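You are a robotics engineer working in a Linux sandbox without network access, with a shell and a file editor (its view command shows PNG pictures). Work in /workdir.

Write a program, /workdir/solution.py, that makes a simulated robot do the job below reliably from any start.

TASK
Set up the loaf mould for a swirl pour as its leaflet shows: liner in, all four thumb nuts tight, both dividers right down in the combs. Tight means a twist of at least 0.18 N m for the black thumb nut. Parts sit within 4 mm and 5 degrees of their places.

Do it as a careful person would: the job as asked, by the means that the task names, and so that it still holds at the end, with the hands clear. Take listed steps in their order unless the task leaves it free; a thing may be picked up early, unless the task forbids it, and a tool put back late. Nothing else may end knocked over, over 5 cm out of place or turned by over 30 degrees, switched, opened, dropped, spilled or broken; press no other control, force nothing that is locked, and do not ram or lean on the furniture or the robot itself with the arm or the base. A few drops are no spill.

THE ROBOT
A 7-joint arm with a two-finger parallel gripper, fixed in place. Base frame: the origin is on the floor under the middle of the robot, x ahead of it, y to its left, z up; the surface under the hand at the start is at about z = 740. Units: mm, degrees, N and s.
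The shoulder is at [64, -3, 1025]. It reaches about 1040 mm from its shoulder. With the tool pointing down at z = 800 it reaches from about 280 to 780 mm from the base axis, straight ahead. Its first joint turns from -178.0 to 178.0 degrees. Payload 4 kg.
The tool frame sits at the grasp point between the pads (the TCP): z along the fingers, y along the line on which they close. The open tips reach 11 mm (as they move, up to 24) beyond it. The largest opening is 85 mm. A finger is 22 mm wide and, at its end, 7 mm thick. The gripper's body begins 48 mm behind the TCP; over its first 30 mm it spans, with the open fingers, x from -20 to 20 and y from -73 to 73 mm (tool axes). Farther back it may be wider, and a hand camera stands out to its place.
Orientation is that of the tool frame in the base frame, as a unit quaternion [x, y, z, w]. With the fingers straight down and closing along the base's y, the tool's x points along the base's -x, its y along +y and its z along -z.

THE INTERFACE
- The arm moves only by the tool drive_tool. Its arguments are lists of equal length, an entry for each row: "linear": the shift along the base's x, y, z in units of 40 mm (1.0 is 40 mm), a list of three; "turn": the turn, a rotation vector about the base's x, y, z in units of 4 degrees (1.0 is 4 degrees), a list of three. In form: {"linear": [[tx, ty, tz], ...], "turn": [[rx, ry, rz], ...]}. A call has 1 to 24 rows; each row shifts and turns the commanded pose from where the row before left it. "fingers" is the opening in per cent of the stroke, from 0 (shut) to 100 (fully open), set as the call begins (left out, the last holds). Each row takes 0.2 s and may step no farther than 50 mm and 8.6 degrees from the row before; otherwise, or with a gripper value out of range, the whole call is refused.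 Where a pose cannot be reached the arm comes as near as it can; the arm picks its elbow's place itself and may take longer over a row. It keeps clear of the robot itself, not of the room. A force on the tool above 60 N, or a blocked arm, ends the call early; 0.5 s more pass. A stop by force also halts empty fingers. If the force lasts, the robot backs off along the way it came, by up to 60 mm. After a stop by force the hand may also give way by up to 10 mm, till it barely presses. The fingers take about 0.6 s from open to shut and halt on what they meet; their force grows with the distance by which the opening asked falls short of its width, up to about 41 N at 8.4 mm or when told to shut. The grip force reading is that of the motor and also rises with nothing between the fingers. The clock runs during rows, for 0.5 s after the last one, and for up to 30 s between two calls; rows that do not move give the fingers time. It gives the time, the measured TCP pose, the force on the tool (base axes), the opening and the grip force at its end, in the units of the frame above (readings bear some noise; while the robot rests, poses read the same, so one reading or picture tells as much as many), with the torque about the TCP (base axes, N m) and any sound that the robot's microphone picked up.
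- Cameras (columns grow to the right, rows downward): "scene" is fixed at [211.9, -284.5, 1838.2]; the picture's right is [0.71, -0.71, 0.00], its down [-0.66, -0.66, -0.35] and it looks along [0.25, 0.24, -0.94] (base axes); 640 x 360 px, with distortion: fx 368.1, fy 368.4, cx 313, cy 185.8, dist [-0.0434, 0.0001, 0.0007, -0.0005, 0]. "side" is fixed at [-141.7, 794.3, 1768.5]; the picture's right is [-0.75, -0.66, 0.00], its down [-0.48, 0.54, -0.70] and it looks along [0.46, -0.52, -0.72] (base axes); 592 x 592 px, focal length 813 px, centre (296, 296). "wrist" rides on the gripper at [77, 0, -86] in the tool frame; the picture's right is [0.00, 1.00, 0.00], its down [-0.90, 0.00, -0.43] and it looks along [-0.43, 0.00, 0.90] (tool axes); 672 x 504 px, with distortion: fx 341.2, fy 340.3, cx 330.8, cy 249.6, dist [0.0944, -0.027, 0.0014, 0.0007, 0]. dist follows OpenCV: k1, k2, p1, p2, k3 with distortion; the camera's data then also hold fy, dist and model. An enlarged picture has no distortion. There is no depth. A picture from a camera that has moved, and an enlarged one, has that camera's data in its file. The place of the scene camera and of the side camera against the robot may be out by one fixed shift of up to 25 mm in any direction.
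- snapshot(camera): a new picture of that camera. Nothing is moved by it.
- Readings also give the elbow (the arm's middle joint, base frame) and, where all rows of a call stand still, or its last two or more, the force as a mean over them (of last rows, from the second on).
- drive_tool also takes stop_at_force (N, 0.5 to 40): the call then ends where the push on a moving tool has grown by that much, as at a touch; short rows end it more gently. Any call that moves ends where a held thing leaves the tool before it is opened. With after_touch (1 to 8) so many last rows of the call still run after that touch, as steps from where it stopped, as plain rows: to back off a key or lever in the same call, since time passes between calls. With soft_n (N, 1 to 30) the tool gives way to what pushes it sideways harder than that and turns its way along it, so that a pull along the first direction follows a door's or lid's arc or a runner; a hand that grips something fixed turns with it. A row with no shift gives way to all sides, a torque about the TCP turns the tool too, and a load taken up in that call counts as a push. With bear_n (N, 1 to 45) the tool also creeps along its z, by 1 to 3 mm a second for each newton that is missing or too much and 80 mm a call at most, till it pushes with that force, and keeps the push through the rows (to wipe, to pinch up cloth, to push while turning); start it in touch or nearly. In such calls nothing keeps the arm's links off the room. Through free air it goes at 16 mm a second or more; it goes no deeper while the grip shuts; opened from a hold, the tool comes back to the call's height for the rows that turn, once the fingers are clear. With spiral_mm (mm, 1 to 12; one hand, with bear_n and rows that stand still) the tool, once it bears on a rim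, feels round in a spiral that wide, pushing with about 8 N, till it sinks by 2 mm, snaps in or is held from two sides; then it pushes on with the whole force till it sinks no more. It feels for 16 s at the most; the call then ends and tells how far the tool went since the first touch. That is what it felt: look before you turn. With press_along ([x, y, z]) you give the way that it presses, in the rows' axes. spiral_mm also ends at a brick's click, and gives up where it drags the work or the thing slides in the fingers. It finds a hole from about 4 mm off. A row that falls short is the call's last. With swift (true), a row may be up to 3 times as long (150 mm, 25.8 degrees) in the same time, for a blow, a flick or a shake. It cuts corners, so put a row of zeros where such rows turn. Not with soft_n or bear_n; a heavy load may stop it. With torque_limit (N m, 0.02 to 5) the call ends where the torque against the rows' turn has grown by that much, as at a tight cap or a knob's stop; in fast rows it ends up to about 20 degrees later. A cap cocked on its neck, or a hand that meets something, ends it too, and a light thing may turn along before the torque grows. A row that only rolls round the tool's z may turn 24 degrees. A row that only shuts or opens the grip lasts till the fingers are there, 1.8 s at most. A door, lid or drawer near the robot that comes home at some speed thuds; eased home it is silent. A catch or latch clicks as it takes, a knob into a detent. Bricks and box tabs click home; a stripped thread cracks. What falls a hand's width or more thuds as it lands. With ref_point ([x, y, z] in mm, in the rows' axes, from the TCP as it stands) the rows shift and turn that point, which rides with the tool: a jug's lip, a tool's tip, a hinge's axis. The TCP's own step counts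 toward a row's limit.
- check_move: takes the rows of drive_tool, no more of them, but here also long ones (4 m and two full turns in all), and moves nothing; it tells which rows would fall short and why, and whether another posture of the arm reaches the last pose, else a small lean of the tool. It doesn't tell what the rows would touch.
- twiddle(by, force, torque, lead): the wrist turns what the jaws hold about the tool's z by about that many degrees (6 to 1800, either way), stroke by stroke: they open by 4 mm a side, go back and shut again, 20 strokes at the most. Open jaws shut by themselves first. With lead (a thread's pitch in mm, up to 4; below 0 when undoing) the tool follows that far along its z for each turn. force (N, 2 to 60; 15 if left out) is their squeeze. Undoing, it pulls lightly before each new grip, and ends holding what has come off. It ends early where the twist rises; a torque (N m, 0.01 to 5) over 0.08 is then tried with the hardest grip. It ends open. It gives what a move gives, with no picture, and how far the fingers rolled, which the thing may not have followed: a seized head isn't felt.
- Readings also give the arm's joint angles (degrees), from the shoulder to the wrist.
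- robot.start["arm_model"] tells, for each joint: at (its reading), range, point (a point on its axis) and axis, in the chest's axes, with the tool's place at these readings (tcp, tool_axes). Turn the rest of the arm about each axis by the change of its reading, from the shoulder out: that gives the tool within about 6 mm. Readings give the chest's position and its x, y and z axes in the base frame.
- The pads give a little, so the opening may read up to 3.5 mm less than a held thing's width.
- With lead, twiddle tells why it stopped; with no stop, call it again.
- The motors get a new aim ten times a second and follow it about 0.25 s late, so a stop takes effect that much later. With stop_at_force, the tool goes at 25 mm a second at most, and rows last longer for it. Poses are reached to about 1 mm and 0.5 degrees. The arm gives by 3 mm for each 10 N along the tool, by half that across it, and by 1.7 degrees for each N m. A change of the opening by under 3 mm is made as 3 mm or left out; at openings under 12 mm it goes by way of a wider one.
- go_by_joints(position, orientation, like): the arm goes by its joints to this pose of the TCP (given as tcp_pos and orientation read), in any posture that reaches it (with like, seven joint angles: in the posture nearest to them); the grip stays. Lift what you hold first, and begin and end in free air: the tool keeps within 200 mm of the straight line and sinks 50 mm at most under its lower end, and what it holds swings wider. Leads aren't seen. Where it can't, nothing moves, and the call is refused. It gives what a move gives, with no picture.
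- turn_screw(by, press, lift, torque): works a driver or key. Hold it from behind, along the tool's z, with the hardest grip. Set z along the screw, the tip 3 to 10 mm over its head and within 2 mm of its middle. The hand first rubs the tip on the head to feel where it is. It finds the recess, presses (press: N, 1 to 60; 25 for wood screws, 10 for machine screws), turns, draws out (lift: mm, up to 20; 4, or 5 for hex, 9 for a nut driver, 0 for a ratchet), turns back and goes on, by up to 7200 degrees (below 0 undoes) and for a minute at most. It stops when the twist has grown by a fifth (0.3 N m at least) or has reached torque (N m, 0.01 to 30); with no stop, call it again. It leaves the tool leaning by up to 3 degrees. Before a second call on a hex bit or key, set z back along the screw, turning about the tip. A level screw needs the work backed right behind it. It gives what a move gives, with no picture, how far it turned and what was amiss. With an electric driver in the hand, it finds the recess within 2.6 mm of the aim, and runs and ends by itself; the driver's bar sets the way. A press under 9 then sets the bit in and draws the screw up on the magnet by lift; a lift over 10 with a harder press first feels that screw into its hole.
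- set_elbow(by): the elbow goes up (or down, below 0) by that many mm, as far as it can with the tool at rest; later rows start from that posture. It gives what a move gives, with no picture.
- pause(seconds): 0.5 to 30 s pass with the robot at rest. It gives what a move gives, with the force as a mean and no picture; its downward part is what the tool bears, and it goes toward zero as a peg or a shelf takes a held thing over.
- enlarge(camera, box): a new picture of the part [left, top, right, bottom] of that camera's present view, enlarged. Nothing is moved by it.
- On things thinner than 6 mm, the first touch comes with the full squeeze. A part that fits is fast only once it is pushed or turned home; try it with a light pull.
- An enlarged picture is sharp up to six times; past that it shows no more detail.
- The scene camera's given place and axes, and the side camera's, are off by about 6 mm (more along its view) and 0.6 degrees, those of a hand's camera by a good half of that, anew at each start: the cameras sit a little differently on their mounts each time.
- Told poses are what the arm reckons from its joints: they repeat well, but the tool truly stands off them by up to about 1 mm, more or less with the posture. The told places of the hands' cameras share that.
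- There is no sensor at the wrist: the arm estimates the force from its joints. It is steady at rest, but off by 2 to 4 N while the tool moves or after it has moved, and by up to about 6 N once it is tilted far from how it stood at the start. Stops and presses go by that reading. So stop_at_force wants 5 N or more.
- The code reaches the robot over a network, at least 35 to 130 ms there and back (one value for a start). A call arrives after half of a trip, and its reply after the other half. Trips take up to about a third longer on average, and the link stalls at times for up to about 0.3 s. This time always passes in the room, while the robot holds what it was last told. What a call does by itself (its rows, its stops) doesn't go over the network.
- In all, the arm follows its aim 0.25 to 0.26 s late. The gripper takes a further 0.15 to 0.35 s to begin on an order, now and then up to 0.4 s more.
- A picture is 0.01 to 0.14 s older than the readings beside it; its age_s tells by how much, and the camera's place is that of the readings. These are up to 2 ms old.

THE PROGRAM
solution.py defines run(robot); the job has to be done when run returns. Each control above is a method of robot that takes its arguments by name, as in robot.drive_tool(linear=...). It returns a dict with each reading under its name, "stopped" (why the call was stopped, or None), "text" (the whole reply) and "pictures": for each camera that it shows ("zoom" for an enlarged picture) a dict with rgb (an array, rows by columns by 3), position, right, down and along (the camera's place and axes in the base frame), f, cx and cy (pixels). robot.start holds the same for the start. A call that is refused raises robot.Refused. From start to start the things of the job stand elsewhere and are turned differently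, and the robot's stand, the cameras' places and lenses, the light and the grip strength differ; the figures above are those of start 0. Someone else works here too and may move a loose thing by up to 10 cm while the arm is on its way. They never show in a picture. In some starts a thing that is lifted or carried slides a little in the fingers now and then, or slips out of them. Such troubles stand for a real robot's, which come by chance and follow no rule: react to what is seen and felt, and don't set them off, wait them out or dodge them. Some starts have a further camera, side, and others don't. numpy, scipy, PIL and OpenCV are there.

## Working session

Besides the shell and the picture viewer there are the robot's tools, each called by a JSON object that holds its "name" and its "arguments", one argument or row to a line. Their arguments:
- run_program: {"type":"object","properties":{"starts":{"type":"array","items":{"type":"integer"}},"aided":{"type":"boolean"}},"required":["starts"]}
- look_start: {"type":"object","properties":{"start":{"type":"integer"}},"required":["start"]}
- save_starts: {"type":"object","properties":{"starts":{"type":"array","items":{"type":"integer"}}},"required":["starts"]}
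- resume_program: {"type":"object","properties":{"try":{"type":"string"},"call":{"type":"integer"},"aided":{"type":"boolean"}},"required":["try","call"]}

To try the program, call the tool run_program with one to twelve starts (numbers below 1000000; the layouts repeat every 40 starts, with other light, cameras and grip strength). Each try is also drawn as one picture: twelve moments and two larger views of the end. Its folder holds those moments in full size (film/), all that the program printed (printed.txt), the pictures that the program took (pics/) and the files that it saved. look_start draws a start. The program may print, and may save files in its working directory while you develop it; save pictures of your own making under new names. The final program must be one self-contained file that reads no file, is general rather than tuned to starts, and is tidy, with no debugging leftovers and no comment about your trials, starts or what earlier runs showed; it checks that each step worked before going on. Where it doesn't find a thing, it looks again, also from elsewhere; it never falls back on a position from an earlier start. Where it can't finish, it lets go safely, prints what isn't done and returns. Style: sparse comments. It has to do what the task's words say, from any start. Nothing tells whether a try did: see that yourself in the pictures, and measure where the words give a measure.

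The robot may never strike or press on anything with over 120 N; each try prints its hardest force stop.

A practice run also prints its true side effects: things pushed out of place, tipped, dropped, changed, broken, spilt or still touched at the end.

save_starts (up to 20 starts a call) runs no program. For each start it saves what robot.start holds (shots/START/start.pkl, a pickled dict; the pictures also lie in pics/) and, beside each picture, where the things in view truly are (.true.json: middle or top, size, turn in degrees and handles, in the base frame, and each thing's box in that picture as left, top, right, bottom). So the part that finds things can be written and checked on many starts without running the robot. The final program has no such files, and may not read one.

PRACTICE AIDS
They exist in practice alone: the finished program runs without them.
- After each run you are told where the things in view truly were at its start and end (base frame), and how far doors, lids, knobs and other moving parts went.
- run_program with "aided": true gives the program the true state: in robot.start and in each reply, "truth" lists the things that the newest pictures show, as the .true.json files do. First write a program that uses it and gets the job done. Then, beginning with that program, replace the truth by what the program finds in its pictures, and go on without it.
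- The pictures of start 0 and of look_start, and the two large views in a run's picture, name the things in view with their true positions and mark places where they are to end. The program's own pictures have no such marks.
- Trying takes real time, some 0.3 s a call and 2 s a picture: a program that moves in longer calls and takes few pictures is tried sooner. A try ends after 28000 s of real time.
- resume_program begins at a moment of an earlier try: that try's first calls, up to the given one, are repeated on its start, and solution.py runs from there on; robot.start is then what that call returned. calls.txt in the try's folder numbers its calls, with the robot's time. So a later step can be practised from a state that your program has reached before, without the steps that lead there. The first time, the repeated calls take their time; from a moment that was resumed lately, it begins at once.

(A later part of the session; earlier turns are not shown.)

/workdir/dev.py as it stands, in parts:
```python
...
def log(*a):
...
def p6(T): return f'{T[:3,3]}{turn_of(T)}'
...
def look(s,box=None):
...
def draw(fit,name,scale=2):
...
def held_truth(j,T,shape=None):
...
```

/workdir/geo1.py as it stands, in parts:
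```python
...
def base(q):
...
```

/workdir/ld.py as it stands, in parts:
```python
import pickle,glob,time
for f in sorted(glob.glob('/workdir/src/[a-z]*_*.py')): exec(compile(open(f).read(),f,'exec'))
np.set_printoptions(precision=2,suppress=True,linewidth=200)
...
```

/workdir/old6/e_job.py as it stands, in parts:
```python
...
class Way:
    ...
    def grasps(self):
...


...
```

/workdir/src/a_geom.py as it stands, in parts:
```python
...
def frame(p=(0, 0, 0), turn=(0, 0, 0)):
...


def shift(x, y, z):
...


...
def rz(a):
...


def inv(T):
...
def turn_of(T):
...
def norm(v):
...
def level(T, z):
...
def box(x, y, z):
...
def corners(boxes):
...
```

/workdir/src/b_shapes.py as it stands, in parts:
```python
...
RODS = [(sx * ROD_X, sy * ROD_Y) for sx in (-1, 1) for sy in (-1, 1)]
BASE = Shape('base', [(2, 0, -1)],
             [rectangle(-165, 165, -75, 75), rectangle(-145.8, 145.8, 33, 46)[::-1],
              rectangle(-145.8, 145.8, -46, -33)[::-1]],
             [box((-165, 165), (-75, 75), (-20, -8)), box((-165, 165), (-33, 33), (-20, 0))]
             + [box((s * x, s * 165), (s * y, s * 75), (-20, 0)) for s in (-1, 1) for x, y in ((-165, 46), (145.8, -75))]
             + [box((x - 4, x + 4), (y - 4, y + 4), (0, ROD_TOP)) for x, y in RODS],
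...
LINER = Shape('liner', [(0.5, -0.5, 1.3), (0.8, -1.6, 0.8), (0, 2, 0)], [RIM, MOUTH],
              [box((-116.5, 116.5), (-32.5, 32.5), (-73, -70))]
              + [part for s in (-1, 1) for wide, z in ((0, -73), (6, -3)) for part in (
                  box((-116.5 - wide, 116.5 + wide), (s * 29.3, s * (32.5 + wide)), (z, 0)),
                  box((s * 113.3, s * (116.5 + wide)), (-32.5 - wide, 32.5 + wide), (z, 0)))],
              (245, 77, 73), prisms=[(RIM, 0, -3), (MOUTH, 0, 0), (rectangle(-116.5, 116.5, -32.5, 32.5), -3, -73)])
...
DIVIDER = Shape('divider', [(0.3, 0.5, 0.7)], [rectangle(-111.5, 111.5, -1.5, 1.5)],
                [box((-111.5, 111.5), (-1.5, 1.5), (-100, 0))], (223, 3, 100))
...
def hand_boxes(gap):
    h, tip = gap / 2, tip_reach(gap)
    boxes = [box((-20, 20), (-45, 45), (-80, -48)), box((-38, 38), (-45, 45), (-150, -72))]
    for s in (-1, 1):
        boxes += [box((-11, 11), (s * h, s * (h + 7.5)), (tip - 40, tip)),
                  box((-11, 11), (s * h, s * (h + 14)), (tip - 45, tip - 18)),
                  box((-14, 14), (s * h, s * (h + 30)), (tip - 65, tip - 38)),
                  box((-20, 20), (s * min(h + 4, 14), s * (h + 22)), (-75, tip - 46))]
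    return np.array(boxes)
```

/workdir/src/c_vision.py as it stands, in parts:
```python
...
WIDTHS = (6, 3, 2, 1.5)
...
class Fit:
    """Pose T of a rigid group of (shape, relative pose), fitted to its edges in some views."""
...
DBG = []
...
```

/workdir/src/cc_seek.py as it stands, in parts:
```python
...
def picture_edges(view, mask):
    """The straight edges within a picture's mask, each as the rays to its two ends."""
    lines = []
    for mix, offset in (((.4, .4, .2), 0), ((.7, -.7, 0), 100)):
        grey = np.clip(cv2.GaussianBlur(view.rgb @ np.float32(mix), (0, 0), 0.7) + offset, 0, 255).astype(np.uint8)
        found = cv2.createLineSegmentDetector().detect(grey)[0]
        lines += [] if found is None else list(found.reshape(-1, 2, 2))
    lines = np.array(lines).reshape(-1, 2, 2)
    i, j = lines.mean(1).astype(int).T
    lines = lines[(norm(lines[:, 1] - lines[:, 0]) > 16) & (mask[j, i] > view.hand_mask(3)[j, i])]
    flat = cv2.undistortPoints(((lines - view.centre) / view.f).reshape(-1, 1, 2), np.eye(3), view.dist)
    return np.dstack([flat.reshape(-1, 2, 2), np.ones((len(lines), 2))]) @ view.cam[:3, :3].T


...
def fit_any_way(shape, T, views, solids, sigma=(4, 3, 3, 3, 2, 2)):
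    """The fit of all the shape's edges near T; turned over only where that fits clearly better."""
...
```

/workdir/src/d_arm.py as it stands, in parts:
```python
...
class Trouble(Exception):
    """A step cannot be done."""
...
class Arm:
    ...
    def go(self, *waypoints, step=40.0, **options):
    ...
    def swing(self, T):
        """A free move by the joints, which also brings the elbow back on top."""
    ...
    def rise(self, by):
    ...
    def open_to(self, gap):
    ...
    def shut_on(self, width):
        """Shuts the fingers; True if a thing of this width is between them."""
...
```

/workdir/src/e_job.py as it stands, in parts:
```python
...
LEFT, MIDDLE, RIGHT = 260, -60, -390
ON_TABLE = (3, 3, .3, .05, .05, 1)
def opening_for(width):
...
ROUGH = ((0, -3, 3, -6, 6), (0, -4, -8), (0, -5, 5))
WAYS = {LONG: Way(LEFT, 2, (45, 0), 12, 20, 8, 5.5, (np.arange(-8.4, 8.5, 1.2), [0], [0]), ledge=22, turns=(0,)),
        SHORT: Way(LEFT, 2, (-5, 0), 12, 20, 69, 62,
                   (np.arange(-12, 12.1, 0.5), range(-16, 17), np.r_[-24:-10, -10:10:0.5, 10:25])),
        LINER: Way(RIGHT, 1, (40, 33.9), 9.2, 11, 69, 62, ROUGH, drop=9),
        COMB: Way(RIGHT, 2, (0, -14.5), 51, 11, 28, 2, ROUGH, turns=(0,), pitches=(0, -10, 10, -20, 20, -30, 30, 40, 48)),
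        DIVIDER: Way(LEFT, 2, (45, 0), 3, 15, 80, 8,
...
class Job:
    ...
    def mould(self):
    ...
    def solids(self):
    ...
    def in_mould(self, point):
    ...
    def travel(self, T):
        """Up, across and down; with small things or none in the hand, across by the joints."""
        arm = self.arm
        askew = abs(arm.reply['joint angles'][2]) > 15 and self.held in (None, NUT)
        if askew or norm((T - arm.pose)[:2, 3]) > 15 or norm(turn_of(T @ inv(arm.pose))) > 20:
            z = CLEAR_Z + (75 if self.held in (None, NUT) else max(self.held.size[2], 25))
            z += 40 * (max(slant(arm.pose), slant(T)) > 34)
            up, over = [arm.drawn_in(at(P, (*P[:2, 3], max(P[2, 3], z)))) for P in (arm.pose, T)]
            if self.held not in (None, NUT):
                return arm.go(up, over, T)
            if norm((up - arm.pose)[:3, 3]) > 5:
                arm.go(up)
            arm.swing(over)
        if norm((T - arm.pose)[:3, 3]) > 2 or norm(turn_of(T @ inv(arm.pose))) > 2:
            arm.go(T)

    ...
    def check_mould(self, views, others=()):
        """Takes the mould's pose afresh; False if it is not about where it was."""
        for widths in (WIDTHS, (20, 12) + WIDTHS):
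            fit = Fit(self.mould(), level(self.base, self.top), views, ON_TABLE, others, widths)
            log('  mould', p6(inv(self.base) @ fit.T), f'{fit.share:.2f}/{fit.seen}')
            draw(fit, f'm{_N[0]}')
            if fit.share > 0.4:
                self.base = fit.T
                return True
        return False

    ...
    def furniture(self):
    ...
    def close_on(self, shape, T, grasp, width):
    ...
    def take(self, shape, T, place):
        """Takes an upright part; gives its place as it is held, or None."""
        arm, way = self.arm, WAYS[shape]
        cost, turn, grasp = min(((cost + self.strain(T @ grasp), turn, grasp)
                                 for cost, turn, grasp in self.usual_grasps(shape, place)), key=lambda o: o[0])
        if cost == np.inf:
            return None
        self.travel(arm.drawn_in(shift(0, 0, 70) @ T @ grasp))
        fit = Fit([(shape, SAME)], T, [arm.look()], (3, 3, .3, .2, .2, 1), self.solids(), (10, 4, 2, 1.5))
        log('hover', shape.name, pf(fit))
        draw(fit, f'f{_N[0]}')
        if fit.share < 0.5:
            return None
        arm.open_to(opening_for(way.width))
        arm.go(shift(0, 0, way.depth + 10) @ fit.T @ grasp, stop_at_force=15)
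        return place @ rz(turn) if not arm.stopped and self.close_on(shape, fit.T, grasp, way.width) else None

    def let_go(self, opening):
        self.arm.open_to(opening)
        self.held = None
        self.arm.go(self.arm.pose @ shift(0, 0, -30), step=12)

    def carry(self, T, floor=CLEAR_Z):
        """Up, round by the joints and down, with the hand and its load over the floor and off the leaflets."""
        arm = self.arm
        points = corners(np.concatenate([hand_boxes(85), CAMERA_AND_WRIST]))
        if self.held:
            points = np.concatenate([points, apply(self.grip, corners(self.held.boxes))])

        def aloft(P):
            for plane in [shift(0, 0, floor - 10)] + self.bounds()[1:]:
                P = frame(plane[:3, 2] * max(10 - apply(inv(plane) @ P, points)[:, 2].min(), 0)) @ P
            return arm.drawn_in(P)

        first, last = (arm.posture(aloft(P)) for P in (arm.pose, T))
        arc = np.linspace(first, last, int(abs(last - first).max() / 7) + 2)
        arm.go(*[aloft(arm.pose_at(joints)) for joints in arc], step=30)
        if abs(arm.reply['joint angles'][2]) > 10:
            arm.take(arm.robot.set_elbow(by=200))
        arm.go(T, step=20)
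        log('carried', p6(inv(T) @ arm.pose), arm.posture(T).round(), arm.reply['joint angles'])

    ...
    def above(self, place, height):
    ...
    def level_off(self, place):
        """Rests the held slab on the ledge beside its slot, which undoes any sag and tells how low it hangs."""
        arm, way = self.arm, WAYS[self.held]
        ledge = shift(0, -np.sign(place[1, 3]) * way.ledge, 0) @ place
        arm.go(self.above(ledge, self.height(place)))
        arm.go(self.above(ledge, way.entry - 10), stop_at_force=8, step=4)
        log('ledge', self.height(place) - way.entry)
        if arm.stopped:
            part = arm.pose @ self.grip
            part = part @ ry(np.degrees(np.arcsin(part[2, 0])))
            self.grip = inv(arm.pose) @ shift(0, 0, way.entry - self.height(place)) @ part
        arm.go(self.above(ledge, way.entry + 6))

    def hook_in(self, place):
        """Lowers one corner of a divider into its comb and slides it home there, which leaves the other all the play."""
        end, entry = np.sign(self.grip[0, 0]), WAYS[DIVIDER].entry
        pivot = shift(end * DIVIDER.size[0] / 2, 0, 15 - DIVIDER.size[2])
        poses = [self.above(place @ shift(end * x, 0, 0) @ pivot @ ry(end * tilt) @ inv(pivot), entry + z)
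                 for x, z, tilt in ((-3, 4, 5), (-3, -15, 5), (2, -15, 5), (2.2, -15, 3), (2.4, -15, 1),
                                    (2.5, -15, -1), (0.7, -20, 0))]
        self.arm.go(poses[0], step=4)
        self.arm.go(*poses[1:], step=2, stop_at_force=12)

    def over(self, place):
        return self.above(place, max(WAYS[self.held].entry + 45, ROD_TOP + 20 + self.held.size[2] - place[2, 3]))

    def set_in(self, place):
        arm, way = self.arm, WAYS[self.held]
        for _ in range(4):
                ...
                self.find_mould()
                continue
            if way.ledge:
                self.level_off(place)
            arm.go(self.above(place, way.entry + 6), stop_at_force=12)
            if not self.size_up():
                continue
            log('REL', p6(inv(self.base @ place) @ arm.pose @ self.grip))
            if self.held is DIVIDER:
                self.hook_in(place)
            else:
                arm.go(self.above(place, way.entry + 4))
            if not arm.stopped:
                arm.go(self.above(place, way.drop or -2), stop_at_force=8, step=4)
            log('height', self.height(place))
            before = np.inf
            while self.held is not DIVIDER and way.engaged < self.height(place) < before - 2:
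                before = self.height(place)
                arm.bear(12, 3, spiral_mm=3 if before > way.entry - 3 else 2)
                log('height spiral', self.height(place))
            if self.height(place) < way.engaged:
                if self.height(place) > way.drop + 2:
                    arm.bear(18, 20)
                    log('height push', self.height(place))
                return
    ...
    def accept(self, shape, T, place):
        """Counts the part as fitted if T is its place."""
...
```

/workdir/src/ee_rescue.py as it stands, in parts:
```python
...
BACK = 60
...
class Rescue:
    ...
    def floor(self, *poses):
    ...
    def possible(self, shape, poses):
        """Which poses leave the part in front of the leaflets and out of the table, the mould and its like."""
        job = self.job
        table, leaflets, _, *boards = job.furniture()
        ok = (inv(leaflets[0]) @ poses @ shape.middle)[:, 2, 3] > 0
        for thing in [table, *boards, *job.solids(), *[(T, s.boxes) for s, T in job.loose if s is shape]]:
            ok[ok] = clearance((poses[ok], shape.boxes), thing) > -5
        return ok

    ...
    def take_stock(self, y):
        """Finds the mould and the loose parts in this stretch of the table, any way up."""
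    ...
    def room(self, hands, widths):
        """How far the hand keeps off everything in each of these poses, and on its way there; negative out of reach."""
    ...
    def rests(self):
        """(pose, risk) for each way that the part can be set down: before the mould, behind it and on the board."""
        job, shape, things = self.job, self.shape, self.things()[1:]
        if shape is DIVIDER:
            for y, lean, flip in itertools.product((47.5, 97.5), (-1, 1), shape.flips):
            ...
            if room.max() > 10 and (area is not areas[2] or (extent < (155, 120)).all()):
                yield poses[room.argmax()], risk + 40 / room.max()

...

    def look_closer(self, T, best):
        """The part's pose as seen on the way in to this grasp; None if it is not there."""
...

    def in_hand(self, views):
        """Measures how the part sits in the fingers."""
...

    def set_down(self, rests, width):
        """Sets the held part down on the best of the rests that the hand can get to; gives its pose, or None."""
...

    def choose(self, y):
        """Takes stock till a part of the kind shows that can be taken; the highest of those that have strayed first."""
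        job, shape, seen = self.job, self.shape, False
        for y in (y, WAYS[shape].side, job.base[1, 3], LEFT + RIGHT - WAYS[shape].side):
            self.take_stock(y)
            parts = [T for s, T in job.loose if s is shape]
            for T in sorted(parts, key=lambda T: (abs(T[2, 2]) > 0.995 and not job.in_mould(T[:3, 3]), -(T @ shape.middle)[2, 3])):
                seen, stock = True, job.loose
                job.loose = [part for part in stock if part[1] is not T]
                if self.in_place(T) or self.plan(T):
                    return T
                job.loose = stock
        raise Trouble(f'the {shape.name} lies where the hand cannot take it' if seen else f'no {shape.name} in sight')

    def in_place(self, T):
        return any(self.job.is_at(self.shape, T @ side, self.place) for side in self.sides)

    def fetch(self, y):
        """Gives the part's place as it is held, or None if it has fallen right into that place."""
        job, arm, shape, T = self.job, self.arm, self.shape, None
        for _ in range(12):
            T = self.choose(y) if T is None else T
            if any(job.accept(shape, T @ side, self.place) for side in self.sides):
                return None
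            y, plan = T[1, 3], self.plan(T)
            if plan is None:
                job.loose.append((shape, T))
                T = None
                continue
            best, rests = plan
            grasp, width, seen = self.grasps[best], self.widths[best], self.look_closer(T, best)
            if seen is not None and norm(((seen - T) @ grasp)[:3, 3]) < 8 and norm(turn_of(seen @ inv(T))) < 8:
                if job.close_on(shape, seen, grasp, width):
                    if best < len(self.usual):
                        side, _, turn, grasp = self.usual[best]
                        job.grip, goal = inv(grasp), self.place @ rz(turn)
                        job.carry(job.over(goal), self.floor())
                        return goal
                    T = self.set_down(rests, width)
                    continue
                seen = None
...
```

```bash
cd /workdir; cat > sb.py <<'E'
def sub(f,a,b):
    s=open(f).read(); assert s.count(a)==1,(f,a,s.count(a)); open(f,'w').write(s.replace(a,b))
def between(f,a,b,new):
    s=open(f).read(); i=s.index(a); j=s.index(b,i) if b else len(s); open(f,'w').write(s[:i]+new+s[j:])
A,B,C,S,D,J,R,N,G=('/workdir/src/'+n+'.py' for n in 'a_geom b_shapes c_vision cc_seek d_arm e_job ee_rescue f_nuts g_run'.split())
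E
python3 - <<'E'
from sb import *
sub(B,"box((-20, 20), (s * min(h + 4, 14), s * (h + 22)), (-75, tip - 46))]","box((-20, 20), (s * (h + 4), s * (h + 22)), (-52, tip - 46)),\n                  box((-20, 20), (s * min(h + 4, 14), s * (h + 22)), (-75, -52))]")
sub(S,"    flat = cv2.undistortPoints(","    if not len(lines):\n        return np.zeros((0, 2, 3))\n    flat = cv2.undistortPoints(")
sub(R,'''        table, leaflets, _, *boards = job.furniture()
''','''        (table, leaflets, _, *boards), plate = job.furniture(), (job.base, BASE.boxes[:-len(RODS)])
''')
sub(R,"[table, *boards, *job.solids(), *","[table, *boards, plate, *job.solids()[1:], *")
sub(J,'''        if abs(arm.reply['joint angles'][2]) > 10:
            arm.take(arm.robot.set_elbow(by=200))
''','''        if abs(arm.reply['joint angles'][2]) > 15 and not self.held:
            arm.swing(aloft(T))
''')
sub(J,'''        for widths in (WIDTHS, (20, 12) + WIDTHS):
            fit = Fit(self.mould(), level(self.base, self.top), views, ON_TABLE, others, widths)
            log('  mould', p6(inv(self.base) @ fit.T), f'{fit.share:.2f}/{fit.seen}')
            draw(fit, f'm{_N[0]}')
            if fit.share > 0.4:
''','''        for count, widths, least in ((None, WIDTHS, 0.4), (None, (20, 12) + WIDTHS, 0.4), (1, WIDTHS, 0.55)):
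            fit = Fit(self.mould()[:count], level(self.base, self.top), views, ON_TABLE,
                      [*others, *self.solids()[1:]] if count else others, widths)
            log('  mould', p6(inv(self.base) @ fit.T), f'{fit.share:.2f}/{fit.seen}')
            draw(fit, f'm{_N[0]}')
            if fit.share > least:
''')
between(J,"    def hook_in(","    def over(",'''    def hook_in(self, place):
        """Lowers one corner of the held part and slides it home, which leaves all the play to the other corners."""
        (x, y, _), (length, width, depth) = np.sign(inv(self.grip)[:3, 3].round()), self.held.size
        if self.held is DIVIDER:
            corner, tilt = (-x * length / 2, 0, 15 - depth), (0, -5 * x, 0)
            steps = ((-3, 4, 1), (-3, -15, 1), (2, -15, 1), (2.2, -15, .6), (2.4, -15, .2), (2.5, -15, -.2), (.7, -20, 0))
        else:
            corner, tilt = (-x * (length / 2 - 6), -y * (width / 2 - 6), -depth), (8 * y, -2.3 * x, 0)
            steps = ((-3.5, 5, 1), (-3.5, -5, 1), (2, -5, 1), (2, -7, .5), (2, -10, 0), (0, -14, 0))
        poses = [self.above(place @ frame(corner + out * np.sign(corner) * (1, 1, 0), np.multiply(tilt, share)) @ inv(frame(corner)),
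                            WAYS[self.held].entry + z) for out, z, share in steps]
        self.arm.go(poses[0], step=4)
        self.arm.go(*poses[1:], step=2, stop_at_force=12)

''')
sub(J,"            if self.held is DIVIDER:\n                self.hook_in(place)","            if hooked:\n                self.hook_in(place)")
sub(J,"while self.held is not DIVIDER and way.engaged","while not hooked and way.engaged")
sub(J,'''        arm, way = self.arm, WAYS[self.held]
        for _ in range(4):
''','''        arm, way, hooked = self.arm, WAYS[self.held], self.held in (LINER, DIVIDER)
        for _ in range(4):
''')
sub(J,"9.2, 11, 69, 62, ROUGH","9.2, 11, 69, 55, ROUGH")
between(R,"    def look_closer(","    def in_hand(",'''    def look_closer(self, T, hand):
        """The part's pose as seen on the way in to this pose of the hand; None if it is not there."""
        job, arm, hover = self.job, self.arm, hand @ shift(0, 0, -BACK)
        job.carry(hover, self.floor(T))
        arm.open_to(85)
        stands, views = np.array([hover @ shift(0, side, -15) for side in (-35, 35)]), []
        for stand in [*stands[self.room(stands, np.full(2, 85)) > 3], hover]:
            arm.go(stand)
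            views.append(arm.look())
        fit = fit_any_way(self.shape, T, views, self.solids() + job.furniture()[3:], (2, 2, 2, 1, 1, 1))
        log('closer', len(views), p6(inv(T @ self.shape.middle) @ fit.T @ self.shape.middle), [round(f.worth) for f in DBG], f'{fit.share:.2f}/{fit.seen}', held_truth(job, fit.T, self.shape))
        draw(fit, f'c{_N[0]}', 1)
        return fit.T if fit.share > 0.5 else None

''')
between(R,"    def choose(",None,'''    def choose(self, y):
        """Takes stock till a part of the kind can be taken or is in place, strays first; gives its pose and plan."""
        job, shape, seen = self.job, self.shape, False
        for y in (y, WAYS[shape].side, job.base[1, 3], LEFT + RIGHT - WAYS[shape].side):
            self.take_stock(y)
            stock, parts = job.loose, [T for s, T in job.loose if s is shape]
            if any(job.accept(shape, T @ side, self.place) for T in parts for side in self.sides):
                return None, None
            for T in sorted(parts, key=lambda T: (abs(T[2, 2]) > 0.995 and not job.in_mould(T[:3, 3]), -(T @ shape.middle)[2, 3])):
                job.loose = [part for part in stock if part[1] is not T]
                seen, plan = True, self.plan(T)
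                if plan:
                    return T, plan
            job.loose = stock
        raise Trouble(f'the {shape.name} lies where the hand cannot take it' if seen else f'no {shape.name} in sight')

    def fetch(self, y):
        """Gives the part's place as it is held, or None if it has fallen right into that place."""
        job, arm, shape, T = self.job, self.arm, self.shape, None
        for _ in range(12):
            plan = T is not None and self.plan(T)
            if not plan:
                T, plan = self.choose(y)
                if T is None:
                    return None
            (best, rests), y = plan, T[1, 3]
            grasp, width = self.grasps[best], self.widths[best]
            seen = self.look_closer(T, T @ grasp)
            if seen is not None and (norm(((seen - T) @ grasp)[:3, 3]) > 8 or norm(turn_of(seen @ inv(T))) > 8):
                T = seen
            elif seen is None or not job.close_on(shape, seen, grasp, width):
                self.failed.append(T @ grasp)
                job.loose, T = job.loose + [(shape, T)], None
            elif best < len(self.usual):
                _, _, turn, grasp = self.usual[best]
                job.grip, goal = inv(grasp), self.place @ rz(turn)
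                job.carry(job.over(goal), self.floor())
                return goal
            else:
                T = self.set_down(rests, width)
                y = arm.pose[1, 3]
        raise Trouble(f'could not take the {shape.name}')
''')
sub(J,'''        arm = self.arm
        arm.go(T @ grasp, stop_at_force=10)
        if not arm.stopped and arm.shut_on(width):
            self.held, self.grip, self.source = shape, inv(grasp), arm.pose
            arm.rise(30)
            return True
        self.let_go(opening_for(width))
        return False
''','''        arm, hover = self.arm, self.arm.pose
        arm.open_to(opening_for(width))
        arm.go(T @ grasp @ shift(0, 0, -WAYS[shape].depth - 10), T @ grasp, stop_at_force=10)
        if not arm.stopped and arm.shut_on(width):
            self.held, self.grip, self.source = shape, inv(grasp), arm.pose
            arm.rise(30)
            return True
        self.let_go(opening_for(width))
        arm.go(hover)
        return False
''')
between(J,"        if fit.share < 0.5:\n            return None\n        arm.open_to","    def let_go",'''        return place @ rz(turn) if fit.share > 0.5 and self.close_on(shape, fit.T, grasp, way.width) else None

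''')
sub(R,"risk + 40 / room.max()","risk + 40 / room.max() + 2 * (area is areas[2])")
E
grep -n "grip\[0, 0\]" old6/e_job.py; export OMP_NUM_THREADS=1 OPENBLAS_NUM_THREADS=1; python3 - <<'E'
exec(open('/workdir/ld.py').read())
for g in WAYS[DIVIDER].grasps+WAYS[LINER].grasps: print(np.sign(inv(g)[0,0]), g[:3,3].round())
E
(timeout 500 python3 t19.py 'runs/032_start102/drop0202.pkl' > v/a.txt 2>&1 & timeout 500 python3 t19.py 'runs/032_start101/drop0687.pkl' > v/b.txt 2>&1; wait); cut -c1-170 v/a.txt v/b.txt
```

```text
246:        end, entry = np.sign(self.grip[0, 0]), WAYS[DIVIDER].entry
1.0 [45.  0.  9.]
-1.0 [-45.   0.   9.]
1.0 [40. 34. 13.]
-1.0 [-40.  34.  13.]
===== 102/drop0202 long wall
    1 #0 grasps 2836
    1 #0   mould [-0.01  0.   -0.03][-0. -0. -0.] 0.83/1293
    4 #0      no long wall 144 0.64/1057 hue 0.89 [524.63 211.7  789.32][4.53 0.09 4.68] 
    6 #0   stock short wall 200 0.92/472 hue 0.98 [602.14 117.25 785.67][-0.31 -0.82  4.64] TRUTH [ 0.8 -0.3 -0.7] tilt 0/0.9 yaw -85.0
    6 #0   stock short wall 192 0.94/431 hue 0.95 [472.23 106.48 785.43][-0.58 -0.23  4.57] TRUTH [ 1.7 -0.6 -0.4] tilt 0/0.6 yaw -85.0
    8 #0   stock divider 202 0.93/467 hue 0.73 [532.75 163.72 800.78][-2.03 -0.11  4.66] TRUTH [ 1.2 -0.8  0.2] tilt 2/2.0 yaw 5.0
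    9 #0   stock divider 193 0.89/496 hue 0.74 [529.57 203.57 800.76][4.55 0.16 4.68] TRUTH [ 1.4 -0.7  0.3] tilt 5/4.5 yaw 5.0
   27 #0   spots
===== 101/drop0687 comb
    1 #0 grasps 2222
    1 #0   mould [0.04 0.01 0.07][ 0.   -0.01  0.  ] 0.58/2620
    6 #0   stock divider 208 0.99/421 hue 0.89 [499.04 263.34 802.16][  0.21   6.68 172.95] TRUTH [ 1.   0.4 -1.2] tilt 5/4.4 yaw -7.0
    6 #0   stock divider 82 0.72/375 hue 0.79 [503.51 298.94 801.48][ -0.9   -2.11 172.86] TRUTH [ 1.8 -1.8 -0.5] tilt 5/1.5 yaw -7.0
   21 #0   stock comb 205 0.74/856 hue 0.71 [452.59  86.8  836.68][-0.24 -0.35  2.15] TRUTH [-0.6  0.2 -0.7] tilt 0/0.4 yaw -88.0
   22 #0   spots
   22 #0   plan 147 of 2222 rests 0 best 0 usual True 0.7+0.0 w51.0 slant 0 [ 0.    0.   16.62][180.   0.   0.]
```

```bash
cd /workdir && ls && wc -l src/*.py && cat mk.sh && cat sb.py
```

```text
__pycache__
cal.py
dev.py
e1.py
e10.py
e11.py
e12.py
e13.py
e14.py
e15.py
e16.py
e17.py
e2.py
e3.py
e4.py
e5.py
e6.py
e7.py
e8.py
e9.py
geo1.py
ld.py
lg.sh
mk.sh
mont.py
old3
old4
old5
old6
pics
plot.py
rl.sh
runs
sb.py
shots
solution.py
src
st.py
start0
t1.py
t10.py
t11.py
t12.py
t13.py
t14.py
t15.py
t16.py
t17.py
t18.py
t19.py
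t2.py
t3.py
t4.py
t5.py
t6.py
t7.py
t8.py
t9.py
tru.py
v
vt.py
xlib.py
  100 src/a_geom.py
  152 src/b_shapes.py
  323 src/c_vision.py
  122 src/cc_seek.py
  145 src/d_arm.py
  392 src/e_job.py
  279 src/ee_rescue.py
  293 src/f_nuts.py
   30 src/g_run.py
 1836 total
#!/bin/bash
cd /workdir; cat src/[a-z]*_*.py dev.py "$@" > solution.py; python3 -m py_compile solution.py
def sub(f,a,b):
    s=open(f).read(); assert s.count(a)==1,(f,a,s.count(a)); open(f,'w').write(s.replace(a,b))
def between(f,a,b,new):
    s=open(f).read(); i=s.index(a); j=s.index(b,i) if b else len(s); open(f,'w').write(s[:i]+new+s[j:])
A,B,C,S,D,J,R,N,G=('/workdir/src/'+n+'.py' for n in 'a_geom b_shapes c_vision cc_seek d_arm e_job ee_rescue f_nuts g_run'.split())
```

```bash
cd /workdir && cat src/e_job.py
```

```text
# ---------------------------------------------------------------- the mould

CLEAR_Z = 885.0
LEFT, MIDDLE, RIGHT = 260, -60, -390
ON_TABLE = (3, 3, .3, .05, .05, 1)


def opening_for(width):
    return min(width + 13, 85)


def grasp_at(x, y, width, depth, pitch, flip):
    """The hand over a top face with its fingertips this deep below it."""
    lean = np.radians(abs(pitch))
    height = tip_reach(width) * np.cos(lean) + 11 * np.sin(lean) - depth
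    return shift(0, y, 0) @ rz(flip) @ pointing_down((x, 0, height), 0, pitch)


class Way:
    """How a kind of part is taken and set in: heights are over its seat, slides (x, z, pitch) within the jaws."""

    def __init__(self, side, count, point, width, depth, entry, engaged, slides, drop=0, ledge=0,
                 pitches=(0,), turns=(0, 180)):
        self.side, self.count, self.width, self.depth, self.slides = side, count, width, depth, slides
        self.entry, self.engaged, self.drop, self.ledge, self.turns = entry, engaged, drop, ledge, turns
        self.grasps = [grasp_at(*point, width, depth, pitch, flip) for pitch in pitches for flip in (0, 180)]


ROUGH = ((0, -3, 3, -6, 6), (0, -4, -8), (0, -5, 5))
WAYS = {LONG: Way(LEFT, 2, (45, 0), 12, 20, 8, 5.5, (np.arange(-8.4, 8.5, 1.2), [0], [0]), ledge=22, turns=(0,)),
        SHORT: Way(LEFT, 2, (-5, 0), 12, 20, 69, 62,
                   (np.arange(-12, 12.1, 0.5), range(-16, 17), np.r_[-24:-10, -10:10:0.5, 10:25])),
        LINER: Way(RIGHT, 1, (40, 33.9), 9.2, 11, 69, 55, ROUGH, drop=9),
        COMB: Way(RIGHT, 2, (0, -14.5), 51, 11, 28, 2, ROUGH, turns=(0,), pitches=(0, -10, 10, -20, 20, -30, 30, 40, 48)),
        DIVIDER: Way(LEFT, 2, (45, 0), 3, 15, 80, 8,
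                     (np.arange(-12, 12.1, 0.5), range(-2, 3), np.arange(-2, 2.1, 0.5)), ledge=10)}


class Job:
    def __init__(self, robot):
        self.arm = Arm(robot)
        self.base, self.top, self.placed = None, TABLE_Z + 20, []
        self.held, self.grip, self.source = None, SAME, None
        self.boards, self.loose = {}, []

    def mould(self):
        return [(BASE, SAME)] + self.placed

    def solids(self):
        return [(self.base @ rel, shape.boxes, 0.0) for shape, rel in self.mould()]

    def in_mould(self, point):
        return (abs(apply(inv(self.base), point)[:2]) < (165, 75)).all()

    def travel(self, T):
        """Up, across and down; with small things or none in the hand, across by the joints."""
        arm = self.arm
        askew = abs(arm.reply['joint angles'][2]) > 15 and self.held in (None, NUT)
        if askew or norm((T - arm.pose)[:2, 3]) > 15 or norm(turn_of(T @ inv(arm.pose))) > 20:
            z = CLEAR_Z + (75 if self.held in (None, NUT) else max(self.held.size[2], 25))
            z += 40 * (max(slant(arm.pose), slant(T)) > 34)
            up, over = [arm.drawn_in(at(P, (*P[:2, 3], max(P[2, 3], z)))) for P in (arm.pose, T)]
            if self.held not in (None, NUT):
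                return arm.go(up, over, T)
            if norm((up - arm.pose)[:3, 3]) > 5:
                arm.go(up)
            arm.swing(over)
        if norm((T - arm.pose)[:3, 3]) > 2 or norm(turn_of(T @ inv(arm.pose))) > 2:
            arm.go(T)

    def overlook(self, y, count=2):
        views = []
        for x, aside, pitch in ((560, 30, 22), (380, -30, 18), (420, 30, 0), (490, -50, 24))[:count]:
            self.travel(self.arm.drawn_in(pointing_down((x, y + aside, 1090), 0, pitch)))
            views.append(self.arm.look())
        return views

    def survey(self):
        """Finds the bare base and calibrates the hand camera on it."""
        arm = self.arm
        for x, aside in ((440, 0), (400, 80), (480, -80)):
            self.travel(pointing_down((x, MIDDLE + aside, 1150), 0, 25.5))
            views = [arm.look()]
            _, base = search(BASE, views, self.top, (500, MIDDLE), 250, np.arange(0, 180, 1.5), 1)[0]
            fit = Fit([(BASE, SAME)], base, views, (5, 5, 5, .3, .3, 2))
            log('base', pf(fit))
            if fit.share < 0.4:
                continue
            for y, z, yaw, pitch in ((70, 200, 90, 0), (0, 150, 90, 30), (110, 200, 0, 0), (-110, 200, 0, 0),
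                                     (0, 150, -90, 30), (-70, 200, -90, 0)):
                self.travel(arm.drawn_in(pointing_down(fit.T[:3, 3] + (0, y, z), yaw, pitch)))
                views.append(arm.look())
            mend, base, share = calibrate(views, fit.T)
            log('cal', p6(mend), pz(base), share)
            if share > 0.75:
                arm.mend, self.base, self.top = mend, base, base[2, 3]
                self.boards = {shape: self.find_board(shape, y) for shape, y in ((BOARD, RIGHT), (RACK, LEFT))}
                return
        raise Trouble('the base is not in sight')

    def check_mould(self, views, others=()):
        """Takes the mould's pose afresh; False if it is not about where it was."""
        for count, widths, least in ((None, WIDTHS, 0.4), (None, (20, 12) + WIDTHS, 0.4), (1, WIDTHS, 0.55)):
            fit = Fit(self.mould()[:count], level(self.base, self.top), views, ON_TABLE,
                      [*others, *self.solids()[1:]] if count else others, widths)
            log('  mould', p6(inv(self.base) @ fit.T), f'{fit.share:.2f}/{fit.seen}')
            draw(fit, f'm{_N[0]}')
            if fit.share > least:
                self.base = fit.T
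                return True
        return False

    def find_mould(self):
        for count in (2, 4):
            views = self.overlook(self.base[1, 3], count)
            yaws = yaw_of(self.base) + np.arange(-60, 60, 1.5)
            known = self.base
            for _, self.base in search(BASE, views, self.top, known[:2, 3], 160, yaws, 2):
                if self.check_mould(views):
                    return
            self.base = known
        raise Trouble('the mould is not in sight')

    def find_board(self, shape, y):
        for count in (2, 4):
            views = self.overlook(y, count)
            _, T = search(shape, views, self.top - 20 + shape.size[2], (500, y), 220, np.arange(-45, 45, 1.5), 1)[0]
            fit = Fit([(shape, SAME)], T, views, (3, 3, .3, .1, .1, 2), self.solids())
            log('board', shape.name, pf(fit))
            if fit.share > 0.35:
                return fit.T
        raise Trouble(f'the {shape.name} is not in sight')

    def bounds(self):
        """The table, the plane that the leaflets stand behind and the room's wall, each with its z into the open."""
        rack, board = (self.boards[shape][:3, 3] for shape in (RACK, BOARD))
        return [shift(0, 0, self.top - 20), frame((rack + board) / 2 + (200, 0, 0)) @ ry(-66), frame(board - (0, 285, 0)) @ rx(-90)]

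    def furniture(self):
        return [(T, SLAB, 0) for T in self.bounds()] + [(T, shape.boxes, 0) for shape, T in self.boards.items()]

    def find(self, shape):
        """The pose of an upright loose part, or None; of those that show about equally well, the nearest."""
        way = WAYS[shape]
        views, found = self.overlook(way.side), []
        for score, T in search(shape, views, self.top - 20 + BOARD.size[2] + shape.size[2], (520, way.side), 290,
                               np.arange(0, 360 / len(way.turns), 1.5), 5):
            fit = Fit([(shape, SAME)], T, views, (3, 3, .7, .3, .3, 1.5), self.solids())
            log('  cand', shape.name, f'{score:.2f}', pf(fit))
            if fit.share > 0.5 and score * fit.share > 0.3 and not self.in_mould(T[:3, 3]):
                found.append((score * fit.share ** 3, fit.T))
        good = [T for worth, T in found if worth > 0.7 * max(f[0] for f in found)]
        return min(good, key=lambda T: norm(T[:3, 3] - self.arm.shoulder), default=None)

    def strain(self, hand):
        """How much this pose twists the wrist; infinite if the arm cannot work there."""
        arm = self.arm
        return abs(arm.posture(hand)[6]) if arm.reaches(hand) and arm.reaches(shift(0, 0, 40) @ hand) else np.inf

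    def usual_grasps(self, shape, place):
        """For each usual grasp, its cost at the place and the part's turn there."""
        way, goal = WAYS[shape], self.base @ place
        return [(*min((self.strain(goal @ rz(turn) @ grasp) + 30 * slant(grasp), turn) for turn in way.turns), grasp)
                for grasp in way.grasps]

    def close_on(self, shape, T, grasp, width):
        arm, hover = self.arm, self.arm.pose
        arm.open_to(opening_for(width))
        arm.go(T @ grasp @ shift(0, 0, -WAYS[shape].depth - 10), T @ grasp, stop_at_force=10)
        if not arm.stopped and arm.shut_on(width):
            self.held, self.grip, self.source = shape, inv(grasp), arm.pose
            arm.rise(30)
            return True
        self.let_go(opening_for(width))
        arm.go(hover)
        return False

    def take(self, shape, T, place):
        """Takes an upright part; gives its place as it is held, or None."""
        arm, way = self.arm, WAYS[shape]
        cost, turn, grasp = min(((cost + self.strain(T @ grasp), turn, grasp)
                                 for cost, turn, grasp in self.usual_grasps(shape, place)), key=lambda o: o[0])
        if cost == np.inf:
            return None
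        self.travel(arm.drawn_in(shift(0, 0, 70) @ T @ grasp))
        fit = Fit([(shape, SAME)], T, [arm.look()], (3, 3, .3, .2, .2, 1), self.solids(), (10, 4, 2, 1.5))
        log('hover', shape.name, pf(fit))
        draw(fit, f'f{_N[0]}')
        return place @ rz(turn) if fit.share > 0.5 and self.close_on(shape, fit.T, grasp, way.width) else None

    def let_go(self, opening):
        self.arm.open_to(opening)
        self.held = None
        self.arm.go(self.arm.pose @ shift(0, 0, -30), step=12)

    def carry(self, T, floor=CLEAR_Z):
        """Up, round by the joints and down, with the hand and its load over the floor and off the leaflets."""
        arm = self.arm
        points = corners(np.concatenate([hand_boxes(85), CAMERA_AND_WRIST]))
        if self.held:
            points = np.concatenate([points, apply(self.grip, corners(self.held.boxes))])

        def aloft(P):
            for plane in [shift(0, 0, floor - 10)] + self.bounds()[1:]:
                P = frame(plane[:3, 2] * max(10 - apply(inv(plane) @ P, points)[:, 2].min(), 0)) @ P
            return arm.drawn_in(P)

        first, last = (arm.posture(aloft(P)) for P in (arm.pose, T))
        arc = np.linspace(first, last, int(abs(last - first).max() / 7) + 2)
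        arm.go(*[aloft(arm.pose_at(joints)) for joints in arc], step=30)
        if abs(arm.reply['joint angles'][2]) > 15 and not self.held:
            arm.swing(aloft(T))
        arm.go(T, step=20)
        log('carried', p6(inv(T) @ arm.pose), arm.posture(T).round(), arm.reply['joint angles'])

    def put_back(self):
        """Lowers the held part to where it came from and lets it settle between the fingers."""
        self.carry(shift(0, 0, 60) @ self.source)
        self.arm.go(shift(0, 0, -5) @ self.source, stop_at_force=10, step=4)
        self.arm.open_to(self.arm.gap + 4)
        self.let_go(self.arm.gap + 9)

    def size_up(self):
        """Looks how the part sits in the fingers and where the mould is; False if the mould has been moved."""
        arm, shape, way = self.arm, self.held, WAYS[self.held]
        views, stand = [arm.look()], arm.pose
        if shape in (SHORT, DIVIDER):
            for side in (-1, 1):
                arm.go(stand @ shift(7 * side, 3 * side, 0), stop_at_force=10)
                views.append(arm.look())
            seen = [view.from_hand() for view in views]
            slid = slide_of(shape.wire, self.grip, seen, way.slides)
            part = Fit([(shape.wire, SAME)], slid, seen, (.5, .1, .2, .1, .2, .3), widths=(2.5, 2, 1.5))
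        else:
            sigma, widths = ((1, .3, .1, .1, .05, .3), (2.5, 2, 1.5)) if way.ledge else ((1, .3, .7, 1, 1.5, .3), WIDTHS)
            fits = [Fit([(shape, SAME)], self.grip @ shift(x, 0, z) @ ry(pitch), [views[0].from_hand()], sigma, (), widths)
                    for x, z, pitch in itertools.product(*way.slides)]
            part = max(fits, key=lambda fit: fit.worth - 0.3 * norm((fit.T - self.grip)[:3, 3]))
        self.grip = part.T
        log('size', shape.name, 'grip', p6(rx(180) @ self.grip), f'{part.share:.2f}/{part.by_edge:.2f}/{part.seen}', held_truth(self, arm.pose @ part.T))
        draw(part, f'h{_N[0]}')
        if shape in (SHORT, DIVIDER) and (part.share < 0.6 or slant(self.grip) > 15):
            raise Askew
        return self.check_mould(views, [(view.hand @ part.T, shape.boxes, 1) for view in views])

    def above(self, place, height):
        return self.base @ shift(0, 0, height) @ place @ inv(self.grip)

    def height(self, place):
        return (inv(self.base) @ self.arm.pose @ self.grip)[2, 3] - place[2, 3]

    def level_off(self, place):
        """Rests the held slab on the ledge beside its slot, which undoes any sag and tells how low it hangs."""
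        arm, way = self.arm, WAYS[self.held]
        ledge = shift(0, -np.sign(place[1, 3]) * way.ledge, 0) @ place
        arm.go(self.above(ledge, self.height(place)))
        arm.go(self.above(ledge, way.entry - 10), stop_at_force=8, step=4)
        log('ledge', self.height(place) - way.entry)
        if arm.stopped:
            part = arm.pose @ self.grip
            part = part @ ry(np.degrees(np.arcsin(part[2, 0])))
            self.grip = inv(arm.pose) @ shift(0, 0, way.entry - self.height(place)) @ part
        arm.go(self.above(ledge, way.entry + 6))

    def hook_in(self, place):
        """Lowers one corner of the held part and slides it home, which leaves all the play to the other corners."""
        (x, y, _), (length, width, depth) = np.sign(inv(self.grip)[:3, 3].round()), self.held.size
        if self.held is DIVIDER:
            corner, tilt = (-x * length / 2, 0, 15 - depth), (0, -5 * x, 0)
            steps = ((-3, 4, 1), (-3, -15, 1), (2, -15, 1), (2.2, -15, .6), (2.4, -15, .2), (2.5, -15, -.2), (.7, -20, 0))
        else:
            corner, tilt = (-x * (length / 2 - 6), -y * (width / 2 - 6), -depth), (8 * y, -2.3 * x, 0)
            steps = ((-3.5, 5, 1), (-3.5, -5, 1), (2, -5, 1), (2, -7, .5), (2, -10, 0), (0, -14, 0))
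        poses = [self.above(place @ frame(corner + out * np.sign(corner) * (1, 1, 0), np.multiply(tilt, share)) @ inv(frame(corner)),
                            WAYS[self.held].entry + z) for out, z, share in steps]
        self.arm.go(poses[0], step=4)
        self.arm.go(*poses[1:], step=2, stop_at_force=12)

    def over(self, place):
        return self.above(place, max(WAYS[self.held].entry + 45, ROD_TOP + 20 + self.held.size[2] - place[2, 3]))

    def set_in(self, place):
        arm, way, hooked = self.arm, WAYS[self.held], self.held in (LINER, DIVIDER)
        for _ in range(4):
            self.travel(self.over(place))
            if not (self.check_mould([arm.look()], [(arm.pose @ self.grip, self.held.boxes, 4)]) if way.ledge else self.size_up()):
                self.find_mould()
                continue
            if way.ledge:
                self.level_off(place)
            arm.go(self.above(place, way.entry + 6), stop_at_force=12)
            if not self.size_up():
                continue
            log('REL', p6(inv(self.base @ place) @ arm.pose @ self.grip))
            if hooked:
                self.hook_in(place)
            else:
                arm.go(self.above(place, way.entry + 4))
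            if not arm.stopped:
                arm.go(self.above(place, way.drop or -2), stop_at_force=8, step=4)
            log('height', self.height(place))
            before = np.inf
            while not hooked and way.engaged < self.height(place) < before - 2:
                before = self.height(place)
                arm.bear(12, 3, spiral_mm=3 if before > way.entry - 3 else 2)
                log('height spiral', self.height(place))
            if self.height(place) < way.engaged:
                if self.height(place) > way.drop + 2:
                    arm.bear(18, 20)
                    log('height push', self.height(place))
                return
            if self.held in (SHORT, LONG):
                break
        raise Askew

    def examine(self, shape, place):
        """The pose of a part that is about in its place, seen from two sides; None if it is not there."""
        arm, views = self.arm, []
        stand = at(arm.pose, (*arm.pose[:2, 3], self.top + place[2, 3] + 100))
        for side in (-65, 65):
            arm.go(arm.drawn_in(at(stand, (*arm.pose[:2, 3], stand[2, 3]))), arm.drawn_in(stand @ shift(0, side, 0)), fingers=100)
            views.append(arm.look())
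        if not self.check_mould(views, [(self.base @ place, shape.boxes, 1)]):
            return None
        fits = [Fit([(shape, SAME)], self.base @ shift(0, 0, z) @ place, views, (1.5, 1.5, 2, .7, .7, .5), self.solids())
                for z in (0, 5, 10, 20)]
        fit = max(fits, key=lambda f: round(f.share * 5))
        log('placed', shape.name, p6(inv(self.base @ place) @ fit.T), pf(fit), held_truth(self, fit.T, shape))
        draw(fit, f'p{_N[0]}')
        return fit.T if fit.share > 0.5 else None

    def is_at(self, shape, T, place):
        return any(norm(apply(T - self.base @ place @ rz(turn), shape.points)).max() < 3 for turn in WAYS[shape].turns)

    def accept(self, shape, T, place):
        """Counts the part as fitted if T is its place."""
        if not self.is_at(shape, T, place):
            return False
        self.placed.append((shape, level(inv(self.base) @ T, place[2, 3])))
        save(self, f'done{len(self.placed)}')
        return True

    def fit_part(self, shape, place):
        T, amiss = self.find(shape), WAYS[shape].side
        for _ in range(8):
            try:
                goal = None if T is None else self.take(shape, T, place)
                goal = Rescue(self, shape, place).fetch(amiss) if goal is None else goal
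                if goal is None:
                    return
                save(self, f'held{len(self.placed)}')
                try:
                    self.set_in(goal)
                    self.let_go(opening_for(WAYS[shape].width))
                    T = self.examine(shape, goal)
                except Askew:
                    log('ASKEW')
                    self.put_back()
                    T = None
                if T is not None and self.accept(shape, T, goal):
                    return
            except Slipped:
                log('SLIPPED', shape.name)
                self.held, T = None, None
                save(self, f'slip{_N[0]}')
                self.arm.pause(2)
            amiss = self.arm.pose[1, 3]
        raise Trouble(f'the {shape.name} does not stay in its place')

    def spanning(self, shape, local, near, z):
        """The level place whose x runs between the two points of the placed shapes that lie nearest to `near`."""
        points = np.concatenate([apply(rel, local) for s, rel in self.placed if s is shape])
        a, b = (points[norm(points[:, :2] - n).argmin()] for n in near)
        return shift(*(a + b)[:2] / 2, z) @ rz(np.degrees(np.arctan2(*(b - a)[1::-1])))

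    def long_wall(self, side):
        self.fit_part(LONG, shift(0, side * WALL_Y, WALL_TOP) @ rz(90 + 90 * side))

    def short_wall(self, end):
        self.fit_part(SHORT, self.spanning(LONG, [(-DADO_X, 2, 0), (DADO_X, 2, 0)],
                                           [(end * DADO_X, -WALL_Y), (end * DADO_X, WALL_Y)], WALL_TOP))

    def liner(self):
        self.fit_part(LINER, shift(0, 0, LINER.size[2]))

    def comb(self, end):
        self.fit_part(COMB, shift(end * (ROD_X + 0.2), 0, WALL_TOP + COMB.size[2]) @ rz(-90 * end))

    def divider(self, side):
        self.fit_part(DIVIDER, self.spanning(COMB, [(-10, -28, 0), (10, -28, 0)],
                                             [(-107, 10 * side), (107, 10 * side)], 3 + DIVIDER.size[2]))
```

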